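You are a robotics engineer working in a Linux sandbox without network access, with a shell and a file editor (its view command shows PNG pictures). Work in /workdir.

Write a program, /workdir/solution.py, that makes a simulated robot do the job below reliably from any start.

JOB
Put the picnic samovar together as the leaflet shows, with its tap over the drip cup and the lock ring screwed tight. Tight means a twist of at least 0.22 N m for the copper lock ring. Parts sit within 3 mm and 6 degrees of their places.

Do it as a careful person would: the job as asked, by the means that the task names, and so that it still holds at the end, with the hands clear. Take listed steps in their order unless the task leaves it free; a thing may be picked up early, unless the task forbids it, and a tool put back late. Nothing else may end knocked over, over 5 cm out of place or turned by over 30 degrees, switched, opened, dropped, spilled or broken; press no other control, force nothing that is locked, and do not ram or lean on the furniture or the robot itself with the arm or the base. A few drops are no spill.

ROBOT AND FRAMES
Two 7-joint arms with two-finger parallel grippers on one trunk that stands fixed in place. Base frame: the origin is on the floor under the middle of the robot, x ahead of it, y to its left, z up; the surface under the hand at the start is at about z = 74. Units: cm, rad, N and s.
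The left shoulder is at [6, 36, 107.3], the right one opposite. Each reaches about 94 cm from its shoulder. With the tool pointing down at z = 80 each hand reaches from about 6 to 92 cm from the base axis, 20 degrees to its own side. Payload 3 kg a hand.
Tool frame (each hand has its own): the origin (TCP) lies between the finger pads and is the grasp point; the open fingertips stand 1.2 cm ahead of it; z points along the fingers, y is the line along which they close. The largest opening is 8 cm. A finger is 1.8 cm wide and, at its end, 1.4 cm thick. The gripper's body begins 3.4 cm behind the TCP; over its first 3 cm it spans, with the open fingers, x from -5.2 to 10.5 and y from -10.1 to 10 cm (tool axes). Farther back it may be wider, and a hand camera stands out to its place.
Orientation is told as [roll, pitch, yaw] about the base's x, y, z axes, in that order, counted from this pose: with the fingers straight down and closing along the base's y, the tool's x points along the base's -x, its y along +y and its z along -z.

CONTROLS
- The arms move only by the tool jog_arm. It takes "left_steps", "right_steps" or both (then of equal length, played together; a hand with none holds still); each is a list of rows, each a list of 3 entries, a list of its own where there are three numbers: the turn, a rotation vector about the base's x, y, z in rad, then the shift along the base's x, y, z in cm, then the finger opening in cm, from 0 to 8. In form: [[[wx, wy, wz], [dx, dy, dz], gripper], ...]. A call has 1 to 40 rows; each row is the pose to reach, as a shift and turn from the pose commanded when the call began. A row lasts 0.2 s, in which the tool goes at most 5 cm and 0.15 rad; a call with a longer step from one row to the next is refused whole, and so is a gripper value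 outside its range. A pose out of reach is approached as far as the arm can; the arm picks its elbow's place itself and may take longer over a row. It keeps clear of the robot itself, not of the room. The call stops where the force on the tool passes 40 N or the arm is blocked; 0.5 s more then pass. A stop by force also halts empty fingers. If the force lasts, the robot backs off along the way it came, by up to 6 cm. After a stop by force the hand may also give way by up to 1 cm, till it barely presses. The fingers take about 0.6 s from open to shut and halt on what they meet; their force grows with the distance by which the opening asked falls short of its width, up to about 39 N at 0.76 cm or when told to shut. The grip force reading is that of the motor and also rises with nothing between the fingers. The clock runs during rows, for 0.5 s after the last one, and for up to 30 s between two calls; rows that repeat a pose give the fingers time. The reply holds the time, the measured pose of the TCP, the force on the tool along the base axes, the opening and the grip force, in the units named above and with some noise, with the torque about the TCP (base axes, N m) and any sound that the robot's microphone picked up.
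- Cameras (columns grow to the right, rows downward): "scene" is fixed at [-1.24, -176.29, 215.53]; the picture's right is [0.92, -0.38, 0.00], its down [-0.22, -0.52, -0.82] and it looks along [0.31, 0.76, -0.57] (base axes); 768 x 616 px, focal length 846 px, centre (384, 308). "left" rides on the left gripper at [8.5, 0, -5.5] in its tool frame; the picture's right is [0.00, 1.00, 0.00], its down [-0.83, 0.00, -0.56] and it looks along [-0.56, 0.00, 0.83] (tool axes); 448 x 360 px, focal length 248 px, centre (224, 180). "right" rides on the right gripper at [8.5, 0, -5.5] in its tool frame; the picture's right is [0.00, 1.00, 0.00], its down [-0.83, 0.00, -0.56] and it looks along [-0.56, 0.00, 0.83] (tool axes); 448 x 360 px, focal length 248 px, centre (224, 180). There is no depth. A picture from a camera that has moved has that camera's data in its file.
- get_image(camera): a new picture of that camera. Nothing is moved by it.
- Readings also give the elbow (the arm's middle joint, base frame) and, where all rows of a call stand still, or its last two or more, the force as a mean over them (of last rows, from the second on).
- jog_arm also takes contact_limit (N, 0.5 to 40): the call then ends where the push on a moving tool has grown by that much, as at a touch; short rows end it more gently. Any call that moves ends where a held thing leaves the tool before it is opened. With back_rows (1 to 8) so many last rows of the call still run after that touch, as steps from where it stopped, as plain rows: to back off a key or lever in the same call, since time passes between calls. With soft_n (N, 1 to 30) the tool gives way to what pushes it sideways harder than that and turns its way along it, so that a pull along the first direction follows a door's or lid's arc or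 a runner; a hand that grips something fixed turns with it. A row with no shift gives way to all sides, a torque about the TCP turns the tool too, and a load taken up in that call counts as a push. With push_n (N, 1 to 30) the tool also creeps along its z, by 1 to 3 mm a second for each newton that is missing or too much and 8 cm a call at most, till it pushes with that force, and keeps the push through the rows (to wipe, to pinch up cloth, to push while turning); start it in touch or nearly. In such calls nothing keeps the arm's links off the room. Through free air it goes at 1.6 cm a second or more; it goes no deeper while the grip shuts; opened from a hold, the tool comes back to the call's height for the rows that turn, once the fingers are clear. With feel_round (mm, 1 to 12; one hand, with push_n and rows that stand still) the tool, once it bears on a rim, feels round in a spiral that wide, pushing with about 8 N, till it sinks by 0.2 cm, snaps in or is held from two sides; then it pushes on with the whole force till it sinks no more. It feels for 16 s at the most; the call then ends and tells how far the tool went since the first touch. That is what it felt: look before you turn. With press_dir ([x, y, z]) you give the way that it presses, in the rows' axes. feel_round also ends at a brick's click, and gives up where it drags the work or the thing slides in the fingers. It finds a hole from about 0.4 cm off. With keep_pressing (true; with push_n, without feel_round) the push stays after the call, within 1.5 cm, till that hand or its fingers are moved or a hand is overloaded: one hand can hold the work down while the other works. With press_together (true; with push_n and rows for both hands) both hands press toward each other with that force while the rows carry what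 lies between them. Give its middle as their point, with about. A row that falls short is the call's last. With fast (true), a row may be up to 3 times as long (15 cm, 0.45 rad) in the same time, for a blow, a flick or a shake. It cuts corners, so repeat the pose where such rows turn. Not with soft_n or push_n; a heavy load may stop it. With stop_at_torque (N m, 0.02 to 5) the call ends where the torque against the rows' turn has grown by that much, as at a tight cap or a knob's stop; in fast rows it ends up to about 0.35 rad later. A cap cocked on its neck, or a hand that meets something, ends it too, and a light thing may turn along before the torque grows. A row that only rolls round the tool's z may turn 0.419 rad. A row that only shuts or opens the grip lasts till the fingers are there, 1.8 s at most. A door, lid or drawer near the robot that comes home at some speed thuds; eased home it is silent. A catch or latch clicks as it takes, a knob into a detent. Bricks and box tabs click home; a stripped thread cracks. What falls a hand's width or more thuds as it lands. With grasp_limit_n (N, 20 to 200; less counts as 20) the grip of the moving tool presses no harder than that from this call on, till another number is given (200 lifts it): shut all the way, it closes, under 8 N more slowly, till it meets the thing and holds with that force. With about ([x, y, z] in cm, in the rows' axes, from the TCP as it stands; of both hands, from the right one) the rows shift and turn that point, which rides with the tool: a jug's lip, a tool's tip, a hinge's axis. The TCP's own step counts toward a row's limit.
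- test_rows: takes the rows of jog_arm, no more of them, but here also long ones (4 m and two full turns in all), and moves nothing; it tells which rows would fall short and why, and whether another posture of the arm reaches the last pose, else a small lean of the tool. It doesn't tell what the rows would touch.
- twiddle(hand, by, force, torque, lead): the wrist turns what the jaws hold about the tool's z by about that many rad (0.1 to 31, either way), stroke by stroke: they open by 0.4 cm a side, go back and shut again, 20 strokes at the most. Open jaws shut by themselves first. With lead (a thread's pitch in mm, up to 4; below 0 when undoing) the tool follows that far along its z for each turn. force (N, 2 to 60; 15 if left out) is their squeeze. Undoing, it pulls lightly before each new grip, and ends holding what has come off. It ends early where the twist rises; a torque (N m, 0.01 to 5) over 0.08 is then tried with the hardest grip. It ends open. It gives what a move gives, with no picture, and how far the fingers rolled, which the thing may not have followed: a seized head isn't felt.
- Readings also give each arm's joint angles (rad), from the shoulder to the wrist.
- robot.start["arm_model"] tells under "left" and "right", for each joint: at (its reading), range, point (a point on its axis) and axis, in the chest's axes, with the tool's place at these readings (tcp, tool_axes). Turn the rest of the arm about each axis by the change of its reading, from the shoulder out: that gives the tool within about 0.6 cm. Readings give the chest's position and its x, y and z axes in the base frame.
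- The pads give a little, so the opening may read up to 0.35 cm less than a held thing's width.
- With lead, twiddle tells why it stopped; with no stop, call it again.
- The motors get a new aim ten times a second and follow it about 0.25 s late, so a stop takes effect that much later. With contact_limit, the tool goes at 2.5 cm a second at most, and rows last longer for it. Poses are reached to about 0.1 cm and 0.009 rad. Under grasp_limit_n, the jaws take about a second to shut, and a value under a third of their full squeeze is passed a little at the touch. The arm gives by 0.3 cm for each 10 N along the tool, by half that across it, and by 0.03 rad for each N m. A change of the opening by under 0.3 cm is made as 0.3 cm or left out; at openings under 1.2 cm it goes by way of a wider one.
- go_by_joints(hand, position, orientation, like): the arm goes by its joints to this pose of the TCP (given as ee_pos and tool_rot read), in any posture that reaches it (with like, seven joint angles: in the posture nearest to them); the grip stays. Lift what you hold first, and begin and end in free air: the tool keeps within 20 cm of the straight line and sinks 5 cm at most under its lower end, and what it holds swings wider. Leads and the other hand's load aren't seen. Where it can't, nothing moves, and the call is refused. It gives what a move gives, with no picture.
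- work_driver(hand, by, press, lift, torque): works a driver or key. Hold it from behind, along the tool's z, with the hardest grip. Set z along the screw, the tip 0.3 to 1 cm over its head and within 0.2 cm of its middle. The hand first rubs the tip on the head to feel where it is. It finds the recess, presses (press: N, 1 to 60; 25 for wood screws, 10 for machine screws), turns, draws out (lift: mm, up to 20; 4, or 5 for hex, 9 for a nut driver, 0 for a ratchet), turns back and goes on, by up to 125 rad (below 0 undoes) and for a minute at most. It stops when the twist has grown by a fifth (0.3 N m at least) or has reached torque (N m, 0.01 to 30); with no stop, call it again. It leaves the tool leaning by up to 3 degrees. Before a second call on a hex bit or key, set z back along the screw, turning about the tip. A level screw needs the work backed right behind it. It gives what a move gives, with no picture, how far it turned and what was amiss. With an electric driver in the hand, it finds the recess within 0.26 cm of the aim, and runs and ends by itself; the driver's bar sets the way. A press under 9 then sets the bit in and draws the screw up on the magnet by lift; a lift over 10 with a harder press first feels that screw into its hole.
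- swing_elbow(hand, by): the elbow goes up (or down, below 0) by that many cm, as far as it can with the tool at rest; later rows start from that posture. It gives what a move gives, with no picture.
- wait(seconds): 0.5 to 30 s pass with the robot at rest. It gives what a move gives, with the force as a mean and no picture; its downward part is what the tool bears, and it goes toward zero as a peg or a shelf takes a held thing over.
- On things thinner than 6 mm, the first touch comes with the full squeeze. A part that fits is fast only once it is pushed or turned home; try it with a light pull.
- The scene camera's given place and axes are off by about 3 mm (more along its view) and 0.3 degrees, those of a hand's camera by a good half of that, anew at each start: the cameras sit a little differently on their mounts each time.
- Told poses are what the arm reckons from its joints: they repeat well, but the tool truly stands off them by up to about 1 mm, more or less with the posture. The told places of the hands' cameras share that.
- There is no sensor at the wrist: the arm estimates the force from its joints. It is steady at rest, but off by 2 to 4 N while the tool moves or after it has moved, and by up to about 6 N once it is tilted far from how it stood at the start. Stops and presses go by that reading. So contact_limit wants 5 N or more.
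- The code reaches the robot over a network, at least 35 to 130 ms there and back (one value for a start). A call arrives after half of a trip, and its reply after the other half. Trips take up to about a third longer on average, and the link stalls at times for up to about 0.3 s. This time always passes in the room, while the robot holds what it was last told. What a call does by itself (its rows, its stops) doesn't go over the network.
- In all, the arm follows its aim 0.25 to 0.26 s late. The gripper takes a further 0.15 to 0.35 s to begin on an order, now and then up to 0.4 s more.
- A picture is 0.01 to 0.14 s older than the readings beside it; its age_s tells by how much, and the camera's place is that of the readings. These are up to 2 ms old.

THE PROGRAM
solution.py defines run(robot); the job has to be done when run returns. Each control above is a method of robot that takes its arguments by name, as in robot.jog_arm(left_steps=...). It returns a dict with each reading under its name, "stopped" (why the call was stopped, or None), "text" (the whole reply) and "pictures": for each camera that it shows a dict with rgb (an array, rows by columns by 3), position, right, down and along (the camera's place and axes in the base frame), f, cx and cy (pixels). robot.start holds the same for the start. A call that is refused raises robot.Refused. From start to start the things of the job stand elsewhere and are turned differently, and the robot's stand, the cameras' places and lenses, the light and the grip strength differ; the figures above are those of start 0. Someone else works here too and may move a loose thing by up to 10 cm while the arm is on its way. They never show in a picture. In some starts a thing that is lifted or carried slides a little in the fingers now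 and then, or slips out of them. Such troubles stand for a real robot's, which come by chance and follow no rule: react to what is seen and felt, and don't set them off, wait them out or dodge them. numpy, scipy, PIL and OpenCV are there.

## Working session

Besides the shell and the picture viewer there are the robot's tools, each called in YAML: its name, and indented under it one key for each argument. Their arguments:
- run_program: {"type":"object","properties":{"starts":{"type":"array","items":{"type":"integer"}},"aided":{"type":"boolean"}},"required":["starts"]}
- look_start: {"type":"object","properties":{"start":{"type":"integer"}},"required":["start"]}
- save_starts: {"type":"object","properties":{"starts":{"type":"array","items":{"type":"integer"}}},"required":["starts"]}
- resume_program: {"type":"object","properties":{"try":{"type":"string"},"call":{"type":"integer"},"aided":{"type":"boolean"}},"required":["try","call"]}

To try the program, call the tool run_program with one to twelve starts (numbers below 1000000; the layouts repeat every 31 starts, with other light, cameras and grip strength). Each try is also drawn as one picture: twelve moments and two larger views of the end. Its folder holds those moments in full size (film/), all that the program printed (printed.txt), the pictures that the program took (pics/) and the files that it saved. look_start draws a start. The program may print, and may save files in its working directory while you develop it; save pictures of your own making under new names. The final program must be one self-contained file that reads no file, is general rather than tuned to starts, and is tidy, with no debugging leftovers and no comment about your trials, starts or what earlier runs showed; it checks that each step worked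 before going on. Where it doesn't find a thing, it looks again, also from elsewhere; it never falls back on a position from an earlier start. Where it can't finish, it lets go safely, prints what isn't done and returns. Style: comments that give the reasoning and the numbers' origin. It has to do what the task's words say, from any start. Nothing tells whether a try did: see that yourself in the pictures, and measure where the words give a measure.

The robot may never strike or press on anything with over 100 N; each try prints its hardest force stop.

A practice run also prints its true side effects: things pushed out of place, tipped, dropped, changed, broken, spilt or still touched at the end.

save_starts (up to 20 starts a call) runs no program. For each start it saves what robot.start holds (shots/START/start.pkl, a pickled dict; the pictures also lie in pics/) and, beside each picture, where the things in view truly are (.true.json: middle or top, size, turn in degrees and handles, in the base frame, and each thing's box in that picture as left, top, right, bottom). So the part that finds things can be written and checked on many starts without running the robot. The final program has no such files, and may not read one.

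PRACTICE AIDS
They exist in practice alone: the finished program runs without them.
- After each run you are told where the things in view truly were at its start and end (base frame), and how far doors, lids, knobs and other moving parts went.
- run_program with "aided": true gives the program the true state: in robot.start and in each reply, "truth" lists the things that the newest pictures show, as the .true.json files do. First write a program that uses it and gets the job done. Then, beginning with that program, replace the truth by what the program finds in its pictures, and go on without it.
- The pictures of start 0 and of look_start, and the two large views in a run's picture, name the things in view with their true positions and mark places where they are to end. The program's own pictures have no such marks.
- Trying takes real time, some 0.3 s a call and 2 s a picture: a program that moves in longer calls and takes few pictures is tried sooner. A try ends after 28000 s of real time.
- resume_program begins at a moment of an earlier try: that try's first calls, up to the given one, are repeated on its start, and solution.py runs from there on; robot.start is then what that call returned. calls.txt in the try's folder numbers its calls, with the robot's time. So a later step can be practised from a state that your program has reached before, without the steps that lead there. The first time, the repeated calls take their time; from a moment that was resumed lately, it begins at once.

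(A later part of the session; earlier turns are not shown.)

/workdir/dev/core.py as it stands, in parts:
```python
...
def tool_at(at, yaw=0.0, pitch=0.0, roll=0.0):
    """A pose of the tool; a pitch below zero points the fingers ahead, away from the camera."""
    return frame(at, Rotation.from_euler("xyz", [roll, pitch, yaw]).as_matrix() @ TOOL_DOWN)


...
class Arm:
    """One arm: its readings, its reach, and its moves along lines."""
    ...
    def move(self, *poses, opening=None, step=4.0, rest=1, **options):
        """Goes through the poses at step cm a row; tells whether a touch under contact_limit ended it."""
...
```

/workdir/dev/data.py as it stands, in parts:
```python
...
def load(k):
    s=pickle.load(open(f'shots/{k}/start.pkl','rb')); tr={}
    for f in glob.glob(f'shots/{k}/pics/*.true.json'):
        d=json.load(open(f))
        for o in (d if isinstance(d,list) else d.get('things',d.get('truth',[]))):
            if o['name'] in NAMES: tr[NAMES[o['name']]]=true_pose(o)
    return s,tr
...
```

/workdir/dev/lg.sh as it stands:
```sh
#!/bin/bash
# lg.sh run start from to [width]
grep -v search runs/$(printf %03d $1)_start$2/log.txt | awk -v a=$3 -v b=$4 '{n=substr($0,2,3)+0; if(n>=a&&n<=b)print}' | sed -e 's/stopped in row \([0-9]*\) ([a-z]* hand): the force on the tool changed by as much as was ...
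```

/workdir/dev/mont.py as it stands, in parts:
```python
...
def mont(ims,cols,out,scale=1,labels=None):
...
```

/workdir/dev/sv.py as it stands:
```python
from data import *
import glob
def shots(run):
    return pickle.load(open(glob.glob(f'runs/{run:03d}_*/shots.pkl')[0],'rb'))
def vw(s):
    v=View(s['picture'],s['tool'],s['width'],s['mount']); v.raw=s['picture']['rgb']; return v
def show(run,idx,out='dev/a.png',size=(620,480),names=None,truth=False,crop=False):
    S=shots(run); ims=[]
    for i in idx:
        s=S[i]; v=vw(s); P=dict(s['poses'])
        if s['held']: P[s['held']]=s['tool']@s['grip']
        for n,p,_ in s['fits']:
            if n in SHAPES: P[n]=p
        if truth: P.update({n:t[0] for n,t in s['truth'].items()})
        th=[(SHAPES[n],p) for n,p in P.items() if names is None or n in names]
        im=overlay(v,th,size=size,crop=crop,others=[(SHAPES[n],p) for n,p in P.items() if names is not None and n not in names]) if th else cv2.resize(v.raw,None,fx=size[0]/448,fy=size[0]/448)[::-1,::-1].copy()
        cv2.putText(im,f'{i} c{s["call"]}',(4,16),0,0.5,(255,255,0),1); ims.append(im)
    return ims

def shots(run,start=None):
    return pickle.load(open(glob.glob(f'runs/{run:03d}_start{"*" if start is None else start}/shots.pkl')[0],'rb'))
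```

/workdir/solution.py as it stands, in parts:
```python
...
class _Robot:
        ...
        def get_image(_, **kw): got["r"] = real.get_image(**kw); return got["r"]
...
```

```bash
cd /workdir; dev/lg.sh 24 6 176 222 170 | grep -v "fit tray\|test\|look" | head -60
```

```text
[176 305] fit cup [35, 36, 37] s0.25 sup 0.89 sh 1.00 n790 [70.41 20.79 74.61] h-93.5 t0.3 d[-0.15 0.04 -0.35] ERR [ 0.01 -0.01 0.01] h-0.0 tt0
[176 305] fit cup [35, 36, 37] s0.25 sup 0.88 sh 1.00 n789 [70.41 20.79 74.61] h-70.9 t0.3 d[ 0.02 -0.02 -0.02] ERR [ 0.01 -0.01 0.01] h-0.0 tt0
[176 305] fit cup [35, 36, 37] s0.25 sup 0.46 sh 1.00 n763 [71.44 20.8 74.95] h-174.9 t29.9 d[ 0.1 -0.06 -0.09] ERR [ 1.04 -0. 0.35] h0.0 tt0
[176 305] fit cup [35, 36, 37] s0.25 sup 0.65 sh 1.00 n792 [70.45 20.74 74.63] h86.6 t6.3 d[-0.41 0.19 -0.17] ERR [ 0.05 -0.06 0.03] h0.0 tt0
[176 305] fit cup [35, 36, 37] s0.25 sup 0.47 sh 1.00 n556 [69.74 21.25 77.91] h134.2 t155.0 d[-0.28 0.02 0.26] ERR [-0.66 0.45 3.31] h0.0 tt0
[176 305] fit cup [35, 36, 37] s0.25 sup 0.50 sh 1.00 n562 [70.4 20.91 78.01] h42.4 t169.8 d[ 0.05 -0.04 0.59] ERR [-0. 0.11 3.41] h0.0 tt0
[176 305] fit cup [35, 36, 37] s0.25 sup 0.88 sh 1.00 n791 [70.41 20.79 74.61] h31.0 t0.3 d[-0.06 -0.05 0.03] ERR [ 0.01 -0.01 0.01] h-0.0 tt0
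[176 305] fit cup [35, 36, 37] s0.25 sup 0.88 sh 1.00 n784 [70.4 20.79 74.61] h-58.7 t0.3 d[ 0.44 -0.14 -0.53] ERR [ 0. -0.01 0.01] h-0.0 tt0
[176 305] fit cup [35, 36, 37] s0.25 sup 0.63 sh 1.00 n797 [70.46 20.76 74.63] h-175.2 t7.3 d[-0.57 0.11 -0.26] ERR [ 0.06 -0.04 0.03] h0.0 tt0
[176 305] fit cup [35, 36, 37] s0.25 sup 0.46 sh 1.00 n553 [69.59 20.56 78.05] h-146.0 t152.8 d[-0.17 -0.03 0.04] ERR [-0.81 -0.24 3.45] h0.0 tt0
[176 305] fit cup [35, 36, 37] s0.25 sup 0.43 sh 0.91 n516 [70.32 20.8 77.04] h162.7 t168.2 d[ 0.06 0.13 -0.11] ERR [-0.08 0. 2.44] h0.0 tt0
[176 305] STUDIED cup [70.41 20.79 74.6 ] h-93.5 t0.0 16s TRUE (array([70.4, 20.8, 74.6]), 0, 176)
[176 305] PLAN cup cost 0.2 left grasp [0.46 0. 0. ] w5.6 put [-0.61 0. 0. ] goal [64.63 -4.04 74.4 ] h-155.1 t0.0
[177 312] jog_ l 6 [70.4, 20.78, 84.76] [0.0, -0.002, 0.459] F [0.5, -0.2, 0.3] w 7.59 0.0 
[178 313] jog_ l 2 [70.41, 20.86, 83.39] [0.0, 0.0, 0.463] F [0.0, -0.3, 0.0] w 7.59 0.1 
[179 313] fit cup [38] s0.35 sup 0.93 sh 1.00 n251 [70.41 20.83 74.59] h-93.5 t0.0 d[ 0.01 0.05 -0.01] ERR [ 0.01 0.03 -0.01] h-0.0 tt0
[179 313] fit ring [38] s0.5 sup 0.53 sh 0.71 n127 [70.51 20.84 74.34] h-93.5 t0.0 d[ 0.1 0.01 -0.26] ERR [ 3.01 -9.76 -0.26] h-0.0 tt0
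[179 313] fit crown [38] s0.5 sup 0.33 sh 1.00 n309 [70.02 20.62 74.62] h-93.5 t0.0 d[-0.4 -0.22 0.02] ERR [-6.88 68.42 0.02] h-0.0 tt0
[179 313] GRASP cup 
[180 316] jog_ l 10 {cl8} [70.4, 20.83, 79.22] [0.0, 0.0, 0.463] F [0.4, 0.8, -0.5] w 7.59 0.0 
[181 316] fit cup [39] s0.1 sup 0.88 sh 1.00 n233 [70.39 20.81 74.55] h-93.5 t0.0 d[-0.03 -0.02 -0.05] ERR [-0.01 0.01 -0.05] h-0.0 tt0
[182 317] jog_ l 6 {cl8} [70.4, 20.8, 76.92] [0.0, 0.0, 0.463] F [1.6, -3.4, 2.9] w 7.59 0.1 
[183 317] fit cup [40] s0.1 sup 0.91 sh 1.00 n237 [70.4 20.82 74.56] h-93.5 t0.0 d[ 0.01 0.01 -0.04] ERR [-0. 0.02 -0.04] h-0.0 tt0
[183 317] watch grate:0.65/0.4 ring:0.86/0.3 cup:0.91/1.0
[184 319] jog_ l 3 [70.4, 20.8, 76.93] [0.0, 0.0, 0.463] F [1.7, -3.5, 2.9] w 5.55 21.0 
[185 321] jog_ l 3 [70.4, 20.78, 78.41] [0.0, 0.0, 0.463] F [-0.5, 0.2, 0.1] w 5.55 21.4 
[185 321] PUT left 
[186 324] jog_ l 13 [64.66, -4.01, 80.51] [0.0, 0.005, -0.609] F [-0.5, -1.2, -0.1] w 5.43 20.1 
[187 325] jog_ l 2 [64.65, -4.01, 80.65] [0.002, -0.002, -0.615] F [-1.1, -1.1, 0.9] w 5.43 19.6 
[188 325] fit cup* [41] s0.06 sup 0.44 sh 0.95 n225 [64.85 -4.17 78.54] h-155.2 t0.0 d[ 0.18 -0.16 0.22] ERR [-0.05 0.13 0.14] h-0.0 tt2
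[188 325] fit cup* [41] s0.35 sup 0.91 sh 0.97 n229 [64.99 -4.29 78.55] h-155.3 t2.0 d[ 0.32 -0.27 0.23] ERR [0.09 0.01 0.15] h-0.0 tt2
[188 325] fit foot [41] s0.2 sup 0.24 sh 0.62 n663 [75.34 -2.55 74.02] h9.0 t0.0 d[-0.11 -0.39 0.02] ERR [0.1 0.47 0.02] h-6.0 tt0
[188 325] MISHAP in put the foot is not where it was
[188 325] FREE_HANDS
[188 325] PUT_BACK left
[189 326] jog_ l 3 [64.61, -3.98, 82.12] [0.002, -0.002, -0.615] F [-0.3, -0.2, -0.2] w 5.43 19.8 
[191 330] jog_ l 13 [70.04, 20.57, 79.2] [0.018, 0.031, 0.463] F [-1.1, -0.5, 0.6] w 5.43 19.7 
[192 331] jog_ l 2 [70.08, 20.68, 79.26] [0.016, 0.031, 0.461] F [-1.3, 0.4, -0.1] w 5.43 19.6 
[193 332] jog_ l 3 [70.07, 20.63, 77.93] [0.016, 0.031, 0.461] F [0.0, -1.0, -0.6] w 5.43 19.9 
[194 334] jog_ l 9 {cl6} [70.08, 20.65, 76.71] [0.016, 0.028, 0.469] F [-0.8, -0.2, 0.2] w 5.43 20.0 TOUCH 8; the commanded pose now lies on the row's line, as far along 
[194 334] LET_GO left 
[195 336] jog_ l 3 [70.08, 20.65, 76.71] [0.016, 0.028, 0.469] F [-0.4, -0.3, 0.1] w 7.65 0.0 
[196 337] jog_ l 5 [70.12, 20.75, 82.38] [0.016, 0.028, 0.469] F [0.3, 0.2, 0.8] w 7.65 0.1 
[197 340] jog_ l 8 [70.07, 20.71, 94.44] [0.016, 0.028, 0.469] F [0.1, -1.2, 1.4] w 7.65 0.1 
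[198 340] jog_ r 2 [45.95, -40.06, 105.01] [-0.005, -0.002, 0.0] F [0.3, -0.1, 0.4] w 7.98 0.1 
[198 340] SURVEY cup
[199 343] jog_ r 5 [59.98, -32.13, 104.04] [0.002, -0.002, 0.0] F [0.0, 0.4, 0.0] w 7.98 0.0 
[200 345] jog_ r 2 [59.95, -31.89, 103.91] [0.002, -0.002, 0.0] F [-0.3, -0.3, 0.3] w 7.98 0.1 
[202 346] jog_ l 2 [70.1, 20.7, 99.48] [0.016, 0.028, 0.469] F [-0.3, 0.2, 0.1] w 7.65 0.0 
[203 348] jog_ l 4 [60.1, 29.94, 103.91] [0.002, -0.002, 0.0] F [0.0, -1.2, 1.4] w 8.01 0.1 
[204 349] jog_ l 2 [59.94, 30.02, 104.04] [0.002, -0.002, 0.0] F [1.1, -1.3, 0.6] w 8.01 0.1 
[206 351] jog_ r 5 [46.03, -39.94, 104.99] [-0.005, 0.0, -0.001] F [1.8, 0.3, 0.2] w 7.98 0.0 
[207 352] jog_ r 2 [46.03, -39.97, 105.03] [-0.007, 0.002, -0.002] F [1.2, 0.5, 0.6] w 7.98 0.0 
[208 354] jog_ l 8 [59.9, 1.03, 104.01] [-0.002, 0.004, 0.002] F [-2.7, 1.3, 1.1] w 8.01 0.1 
[209 355] jog_ l 2 [60.08, 0.98, 104.04] [-0.003, 0.004, 0.002] F [-1.1, -2.0, 1.9] w 8.01 0.0 
[210 355] fit stack [42, 43, 44] s0.4 sup 0.65 sh 1.00 n2679 [75.37 -3.05 74.03] h14.9 t0.0 d[-0.08 -0.9 0.03] 
[210 355] fit lid [42, 43, 44] s0.2 sup 0.79 sh 1.00 n373 [ 87.23 -46.61 74.61] h0.0 t0.0 d[0.03 0.01 0.01] ERR [ 0.13 -0.01 0.01] h0.0 tt0
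[210 355] fit pot [42, 43, 44] s0.2 sup 0.58 sh 1.00 n804 [ 82.52 -34.19 74.66] h-4.9 t0.0 d[-0.01 0.02 0.06] ERR [-0.06 0.01 0.06] h0.1 tt0
[210 355] fit tank [42, 43, 44] s0.2 sup 0.09 sh 1.00 n1439 [84.39 27.86 74.58] h2.6 t0.0 d[-0.14 -0.37 -0.02] ERR [ 8.13 -2.08 7.58] h40.6 tt64
[210 355] fit ring [42, 43, 44] s0.2 sup 0.08 sh 0.95 n331 [67.35 30.86 74.6 ] h0.0 t0.0 d[-0.25 0.32 -0. ] ERR [ 6.05 9.66 -0. ] h-0.0 tt0
```

```bash
cd /workdir; dev/lg.sh 24 6 118 172 150 | grep  "jog_\|PLAN\|GRASP\|LET_GO\|SHIFT" | head -50; python - <<'E'
import pickle,numpy as np
S=pickle.load(open('runs/024_start6/shots.pkl','rb'))
print([(i,s['call'],s['truth']['tank'][1]) for i,s in enumerate(S[:50]) if 'tank' in s['truth']])
E
```

```text
[118 254] jog_ l 10 [82.96, 55.0, 84.92] [0.003, 0.0, 1.105] F [1.3, -0.3, -1.0] w 8.01 0.1 
[119 255] jog_ l 2 [82.97, 55.04, 84.89] [0.002, 0.0, 1.101] F [0.5, -0.3, 0.1] w 8.01 0.1 
[120 255] SHIFT cup 
[148 255] PLAN cup cost 10.5 left grasp [-0.39 0.35 0.26] w5.62 put [ 0.09 -0.6 0. ] goal [70.47 20.78 74.96] h-93.6 t10.6
[149 270] jog_ l 2 [83.05, 55.05, 88.64] [0.002, 0.0, 1.101] F [-0.8, -0.8, 0.6] w 8.01 0.1 
[150 274] jog_ l 14 [72.69, 9.88, 87.21] [0.25, 0.355, -0.391] F [-1.0, 0.2, 0.1] w 6.9 0.1 
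[151 275] jog_ l 2 [72.75, 9.73, 85.93] [0.26, 0.354, -0.391] F [0.9, 0.4, -0.4] w 6.9 0.1 
[152 275] GRASP cup 
[153 277] jog_ l 10 {cl8} [71.89, 11.31, 82.31] [0.255, 0.356, -0.387] F [1.1, 0.2, 1.0] w 6.9 0.1 
[155 280] jog_ l 11 {cl8} [70.85, 13.08, 77.89] [0.255, 0.356, -0.387] F [-1.0, -1.0, 0.0] w 6.9 0.0 
[157 282] jog_ l 3 [70.85, 13.07, 77.87] [0.255, 0.356, -0.387] F [-1.2, -0.6, 0.3] w 5.61 21.7 
[158 283] jog_ l 3 [70.81, 13.09, 79.36] [0.255, 0.356, -0.389] F [-1.2, 0.9, -0.3] w 5.61 22.0 
[159 284] jog_ l 1 [70.83, 13.09, 80.28] [0.255, 0.356, -0.389] F [-0.6, -0.2, 2.5] w 5.61 22.0 
[160 287] jog_ l 13 [70.49, 20.86, 79.84] [-0.01, -0.607, 0.099] F [-0.7, -1.1, -0.5] w 5.61 21.7 
[161 288] jog_ l 2 [70.37, 20.89, 79.67] [-0.01, -0.607, 0.091] F [-0.1, -0.3, -0.5] w 5.61 21.8 
[164 290] jog_ l 3 [70.41, 20.82, 78.48] [-0.005, -0.617, 0.096] F [-0.6, -0.2, -1.3] w 5.61 22.3 
[165 291] jog_ l 9 {cl6} [70.51, 20.79, 77.78] [-0.012, -0.618, 0.101] F [-3.4, -0.2, 1.4] w 5.61 21.9 TOUCH 5; the commanded pose now lies on the row
[165 291] LET_GO left 
[166 292] jog_ l 3 [70.41, 20.83, 77.75] [-0.012, -0.618, 0.101] F [-0.8, -1.1, 0.0] w 6.9 0.1 
[167 294] jog_ l 6 [70.41, 20.78, 83.85] [-0.012, -0.618, 0.101] F [0.5, -0.3, -0.9] w 6.9 0.0 
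[168 297] jog_ l 12 [70.61, 20.8, 87.48] [-0.005, 0.002, -1.098] F [-0.6, -0.1, 1.1] w 8.01 0.0 
[169 298] jog_ l 2 [70.5, 20.72, 87.46] [0.002, -0.007, -1.099] F [-0.2, 1.0, 0.0] w 8.01 0.1 
[171 301] jog_ l 10 [70.6, 20.76, 87.52] [-0.002, 0.005, -0.002] F [-0.3, -1.4, -0.4] w 8.01 0.0 
[172 302] jog_ l 2 [70.59, 20.73, 87.5] [0.007, 0.002, -0.006] F [-1.1, -1.7, -0.1] w 8.01 0.0 
[1212 1300] PLAN key cost 6.9 left grasp [ 0.43 -0. 0.02] w2.46 put [ 1.48 -0. 0.02] goal [73.41 21.25 75.62] h-86.9 t97.8
[1212 1300] SHIFT key 
[1236 1300] PLAN key cost 6.9 left grasp [ 0.43 -0. 0.02] w2.46 put [ 1.48 -0. 0.02] goal [73.41 21.25 75.62] h-86.9 t97.8
[1237 1320] jog_ l 6 [63.54, 15.66, 87.49] [0.03, -0.005, 0.435] F [-0.7, -1.4, 0.3] w 3.72 0.1 
[1238 1322] jog_ l 4 [63.63, 15.76, 82.32] [0.019, -0.005, 0.436] F [0.0, -1.1, 0.1] w 3.72 0.0 
[1239 1322] GRASP key 
[1240 1324] jog_ l 10 {cl8} [63.45, 15.8, 78.14] [0.024, -0.011, 0.436] F [-1.3, -1.5, 0.9] w 3.72 0.1 
[1242 1326] jog_ l 6 {cl8} [63.49, 15.92, 75.91] [0.035, -0.01, 0.419] F [0.2, -0.4, 5.7] w 3.72 0.1 
[1244 1328] jog_ l 3 [63.5, 15.84, 75.89] [0.032, -0.011, 0.419] F [0.1, -2.7, 3.9] w 2.46 22.1 
[1245 1329] jog_ l 3 [63.46, 15.95, 77.36] [0.035, -0.01, 0.419] F [0.4, -1.3, 0.6] w 2.46 22.1 
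[1246 1330] jog_ l 1 [63.5, 15.95, 78.11] [0.035, -0.01, 0.419] F [-0.2, -0.7, 1.7] w 2.46 21.8 
[1247 1333] jog_ l 12 [73.72, 17.35, 78.45] [0.033, -0.008, 1.482] F [-0.8, -1.5, 0.9] w 2.46 21.4 
[1248 1334] jog_ l 2 [73.73, 17.4, 78.45] [0.03, -0.017, 1.491] F [-1.3, -2.3, 0.3] w 2.46 21.9 
[1251 1335] jog_ l 3 [73.84, 17.41, 77.14] [0.031, -0.012, 1.466] F [0.0, -0.3, 1.2] w 2.46 22.0 
[1252 1338] jog_ l 9 {cl6} [73.74, 17.33, 75.91] [0.031, -0.012, 1.466] F [0.8, 2.2, -0.1] w 2.46 21.8 TOUCH 9; the commanded pose now lies on the row
[1252 1338] LET_GO left 
[1253 1339] jog_ l 3 [73.74, 17.33, 75.93] [0.03, -0.012, 1.466] F [-0.5, -1.6, 0.8] w 3.75 0.1 
[1254 1341] jog_ l 5 [73.78, 17.38, 81.3] [0.03, -0.012, 1.466] F [-2.5, -1.0, 0.0] w 3.75 0.2 
[1255 1346] jog_ l 22 [73.65, 18.67, 85.18] [-0.002, 0.002, -1.103] F [-1.2, -1.0, -0.9] w 7.95 0.1 
[1256 1347] jog_ l 2 [73.65, 18.64, 85.16] [-0.002, 0.002, -1.099] F [-1.2, -0.9, -0.9] w 7.95 0.0 
[1258 1349] jog_ l 10 [73.53, 18.64, 85.12] [0.003, 0.0, 0.002] F [-1.6, -1.4, -0.1] w 7.95 0.1 
[1259 1350] jog_ l 2 [73.61, 18.57, 85.11] [0.003, 0.0, -0.002] F [-1.2, -0.8, 0.1] w 7.95 0.0 
[1261 1353] jog_ l 10 [73.61, 18.7, 85.21] [-0.005, -0.005, 1.105] F [-0.1, -2.1, 1.5] w 7.95 0.0 
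[1262 1354] jog_ l 2 [73.6, 18.67, 85.2] [0.0, 0.0, 1.094] F [-0.1, -2.4, 0.1] w 7.95 0.0 
[1273 1354] PLAN key cost 11.4 left grasp [-1.67 0.42 -0.03] w2.46 put [-0.28 -1.25 0.61] goal [64.36 -8.13 81.8 ] h-166.3 t0.0
[1274 1370] jog_ l 24 [73.79, 14.79, 81.99] [-0.025, 0.424, -1.674] F [-2.6, 0.9, 0.2] w 3.72 0.1 
[(0, 3, 0), (1, 7, 0), (2, 12, 0), (3, 17, 0), (4, 19, 0), (5, 21, 0), (6, 32, 0), (7, 37, 0), (8, 39, 0), (9, 41, 0), (10, 52, 0), (11, 55, 0), (12, 60, 0), (13, 63, 0), (14, 66, 0), (15, 69, 0), (16, 74, 0), (17, 79, 0), (18, 84, 0), (19, 87, 0), (20, 90, 0), (21, 93, 0), (22, 96, 0), (23, 99, 0), (24, 102, 0), (25, 105, 0), (26, 108, 0), (27, 111, 0), (28, 114, 0), (29, 117, 0), (30, 120, 0), (31, 152, 0), (32, 154, 0), (33, 156, 0), (34, 162, 0), (35, 170, 0), (36, 173, 0), (37, 176, 0), (38, 179, 0), (39, 181, 0), (40, 183, 0), (41, 188, 0), (42, 201, 64), (43, 205, 64), (44, 210, 64), (45, 213, 64), (46, 216, 64), (47, 219, 64), (48, 224, 64), (49, 229, 64)]
```

```bash
cd /workdir; cp dev/core.py solution.py; cat >> solution.py <<'E'
def run(robot):
    a=Arm(robot,'left'); a.opening=0
    def show(t):
        r=robot.get_image(camera='scene'); print(t,r['time'],[(o['name'][-6:],o['centre'],o['tilt']) for o in r['truth'] if o['name'] in('samovar tank','copper lock ring','tap key','iron grate')])
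    show('start')
    for p,g in [(((64.61,-3.98,82.12),-0.615),0),(((70.04,20.57,79.2),0.463),0),(((70.08,20.65,76.71),0.463),0),(((70.08,20.65,76.71),0.463),7.6),(((70.1,20.7,82.4),0.463),7.6),(((70.1,20.7,94.4),0.463),7.6)]:
        if p[0][2]==79.2: a.move(tool_at((66,8,82),-0.1),tool_at((70,20.5,82),0.463))
        a.move(tool_at(*p),opening=g,step=2); show(p)
E
```

```text
(no output)
```

resume_program:
  try: "024_start6"
  call: 188
  aided: true

```text
start 6: the program crashed; ended at 325 s after 1 calls; force stops 0; side effects: picnic samovar bowl is still touched; picture: runs/027_start6/film.png
truly, at the start (base frame, cm): samovar foot middle [77.3, -12.2, 77.0], turned -74.0 degrees; ash drawer middle [69.5, -34.6, 75.6], turned -95.0 degrees; samovar tank middle [81.5, 28.2, 82.5], turned -88.0 degrees; iron grate middle [77.9, 15.5, 76.0], turned -88.0 degrees; samovar ring lid middle [87.1, -46.6, 75.9], turned -95.0 degrees; tap key middle [68.9, 15.1, 77.2], turned -88.0 degrees; brass drip cup middle [68.2, 22.1, 75.9], turned -88.0 degrees; samovar crown middle [76.9, -47.8, 76.1], turned -95.0 degrees; blue china cover middle [68.5, -46.6, 76.1], turned -95.0 degrees; blue china pot middle [82.6, -34.0, 77.5], turned -95.0 degrees; copper lock ring middle [67.5, 30.6, 75.2], turned -88.0 degrees; samovar tank tray middle [78.6, 24.0, 74.9], turned -88.0 degrees; china teapot tray middle [79.1, -39.9, 74.7], turned -95.0 degrees
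truly, at the end (base frame, cm): samovar foot middle [71.2, -4.1, 77.0], turned -75.0 degrees; ash drawer middle [69.5, -34.6, 75.6], turned -95.0 degrees; samovar tank middle [75.5, 21.9, 82.5], turned -75.0 degrees; iron grate middle [74.7, 8.7, 76.0], turned -75.0 degrees; samovar ring lid middle [87.1, -46.6, 75.9], turned -95.0 degrees; tap key middle [63.3, 6.2, 75.3], turned -41.0 degrees; brass drip cup middle [64.9, -4.3, 79.9], turned -110.0 degrees; samovar crown middle [76.9, -47.8, 76.1], turned -95.0 degrees; blue china cover middle [68.5, -46.6, 76.1], turned -95.0 degrees; blue china pot middle [82.6, -34.0, 77.5], turned -95.0 degrees; samovar tank tray middle [73.5, 17.2, 74.9], turned -75.0 degrees; china teapot tray middle [79.1, -39.9, 74.7], turned -95.0 degrees
Traceback (most recent call last):
  File "solution.py", line 1926, in run
    show('start')
    ~~~~^^^^^^^^^
  File "solution.py", line 1925, in show
    r=robot.get_image(camera='scene'); print(t,r['time'],[(o['name'][-6:],o['centre'],o['tilt']) for o in r['truth'] if o['name'] in('samovar tank','copper lock ring','tap key','iron grate')])
                                               ~^^^^^^^^
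KeyError: 'time'
```

```bash
cd /workdir; cat > dev/t.py <<'E'
from sv import *
S=shots(24,6); ims=[]
for i in (30,37,38,40,41,43):
    im=cv2.resize(S[i]['picture']['rgb'],None,fx=1.1,fy=1.1)[::-1,::-1].copy(); cv2.putText(im,f'{i} c{S[i]["call"]}',(4,16),0,0.5,(255,255,0),1); ims.append(im)
mont(ims,3,'dev/a.png')
E
python dev/t.py
```

```text
(no output)
```

View /workdir/dev/a.png

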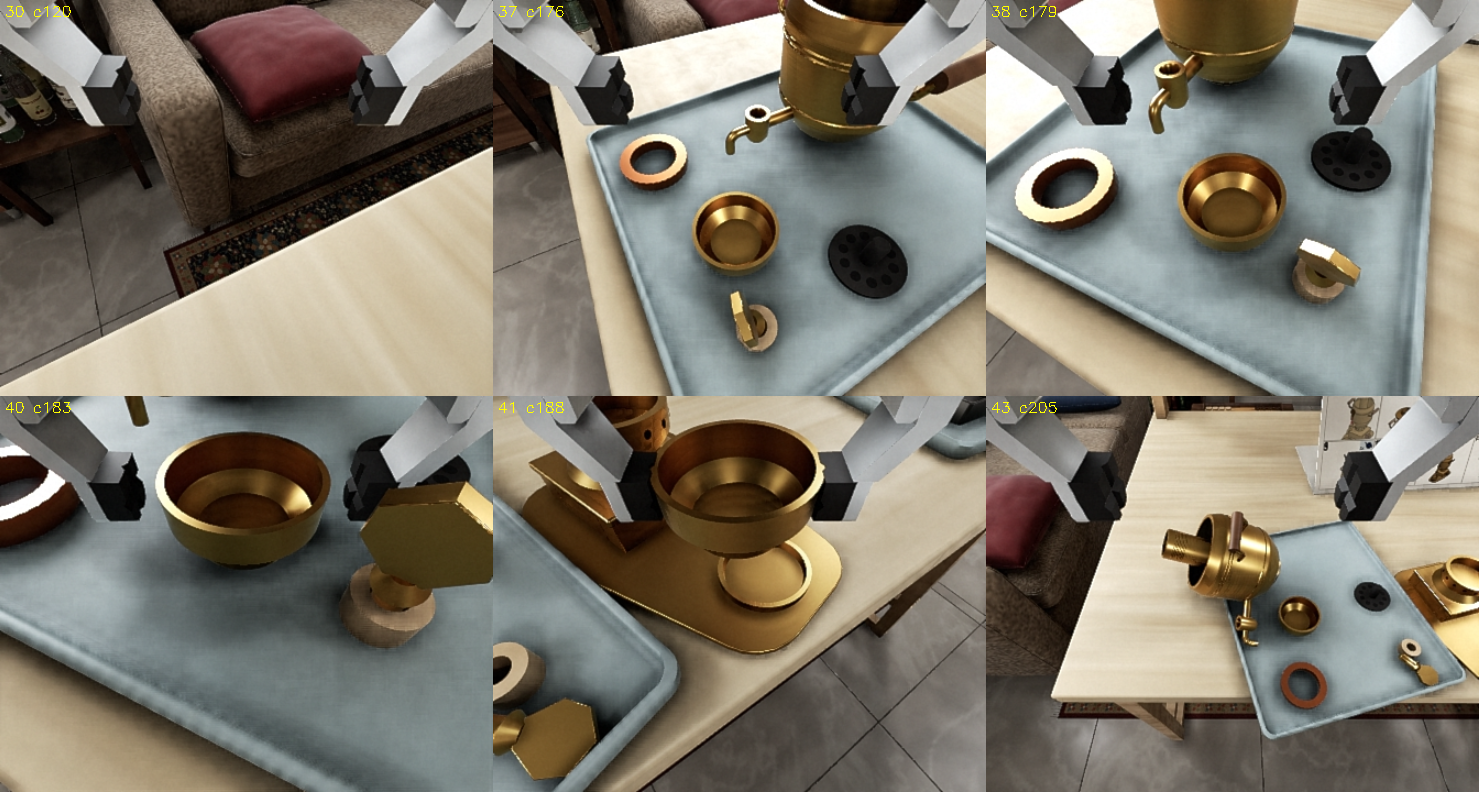

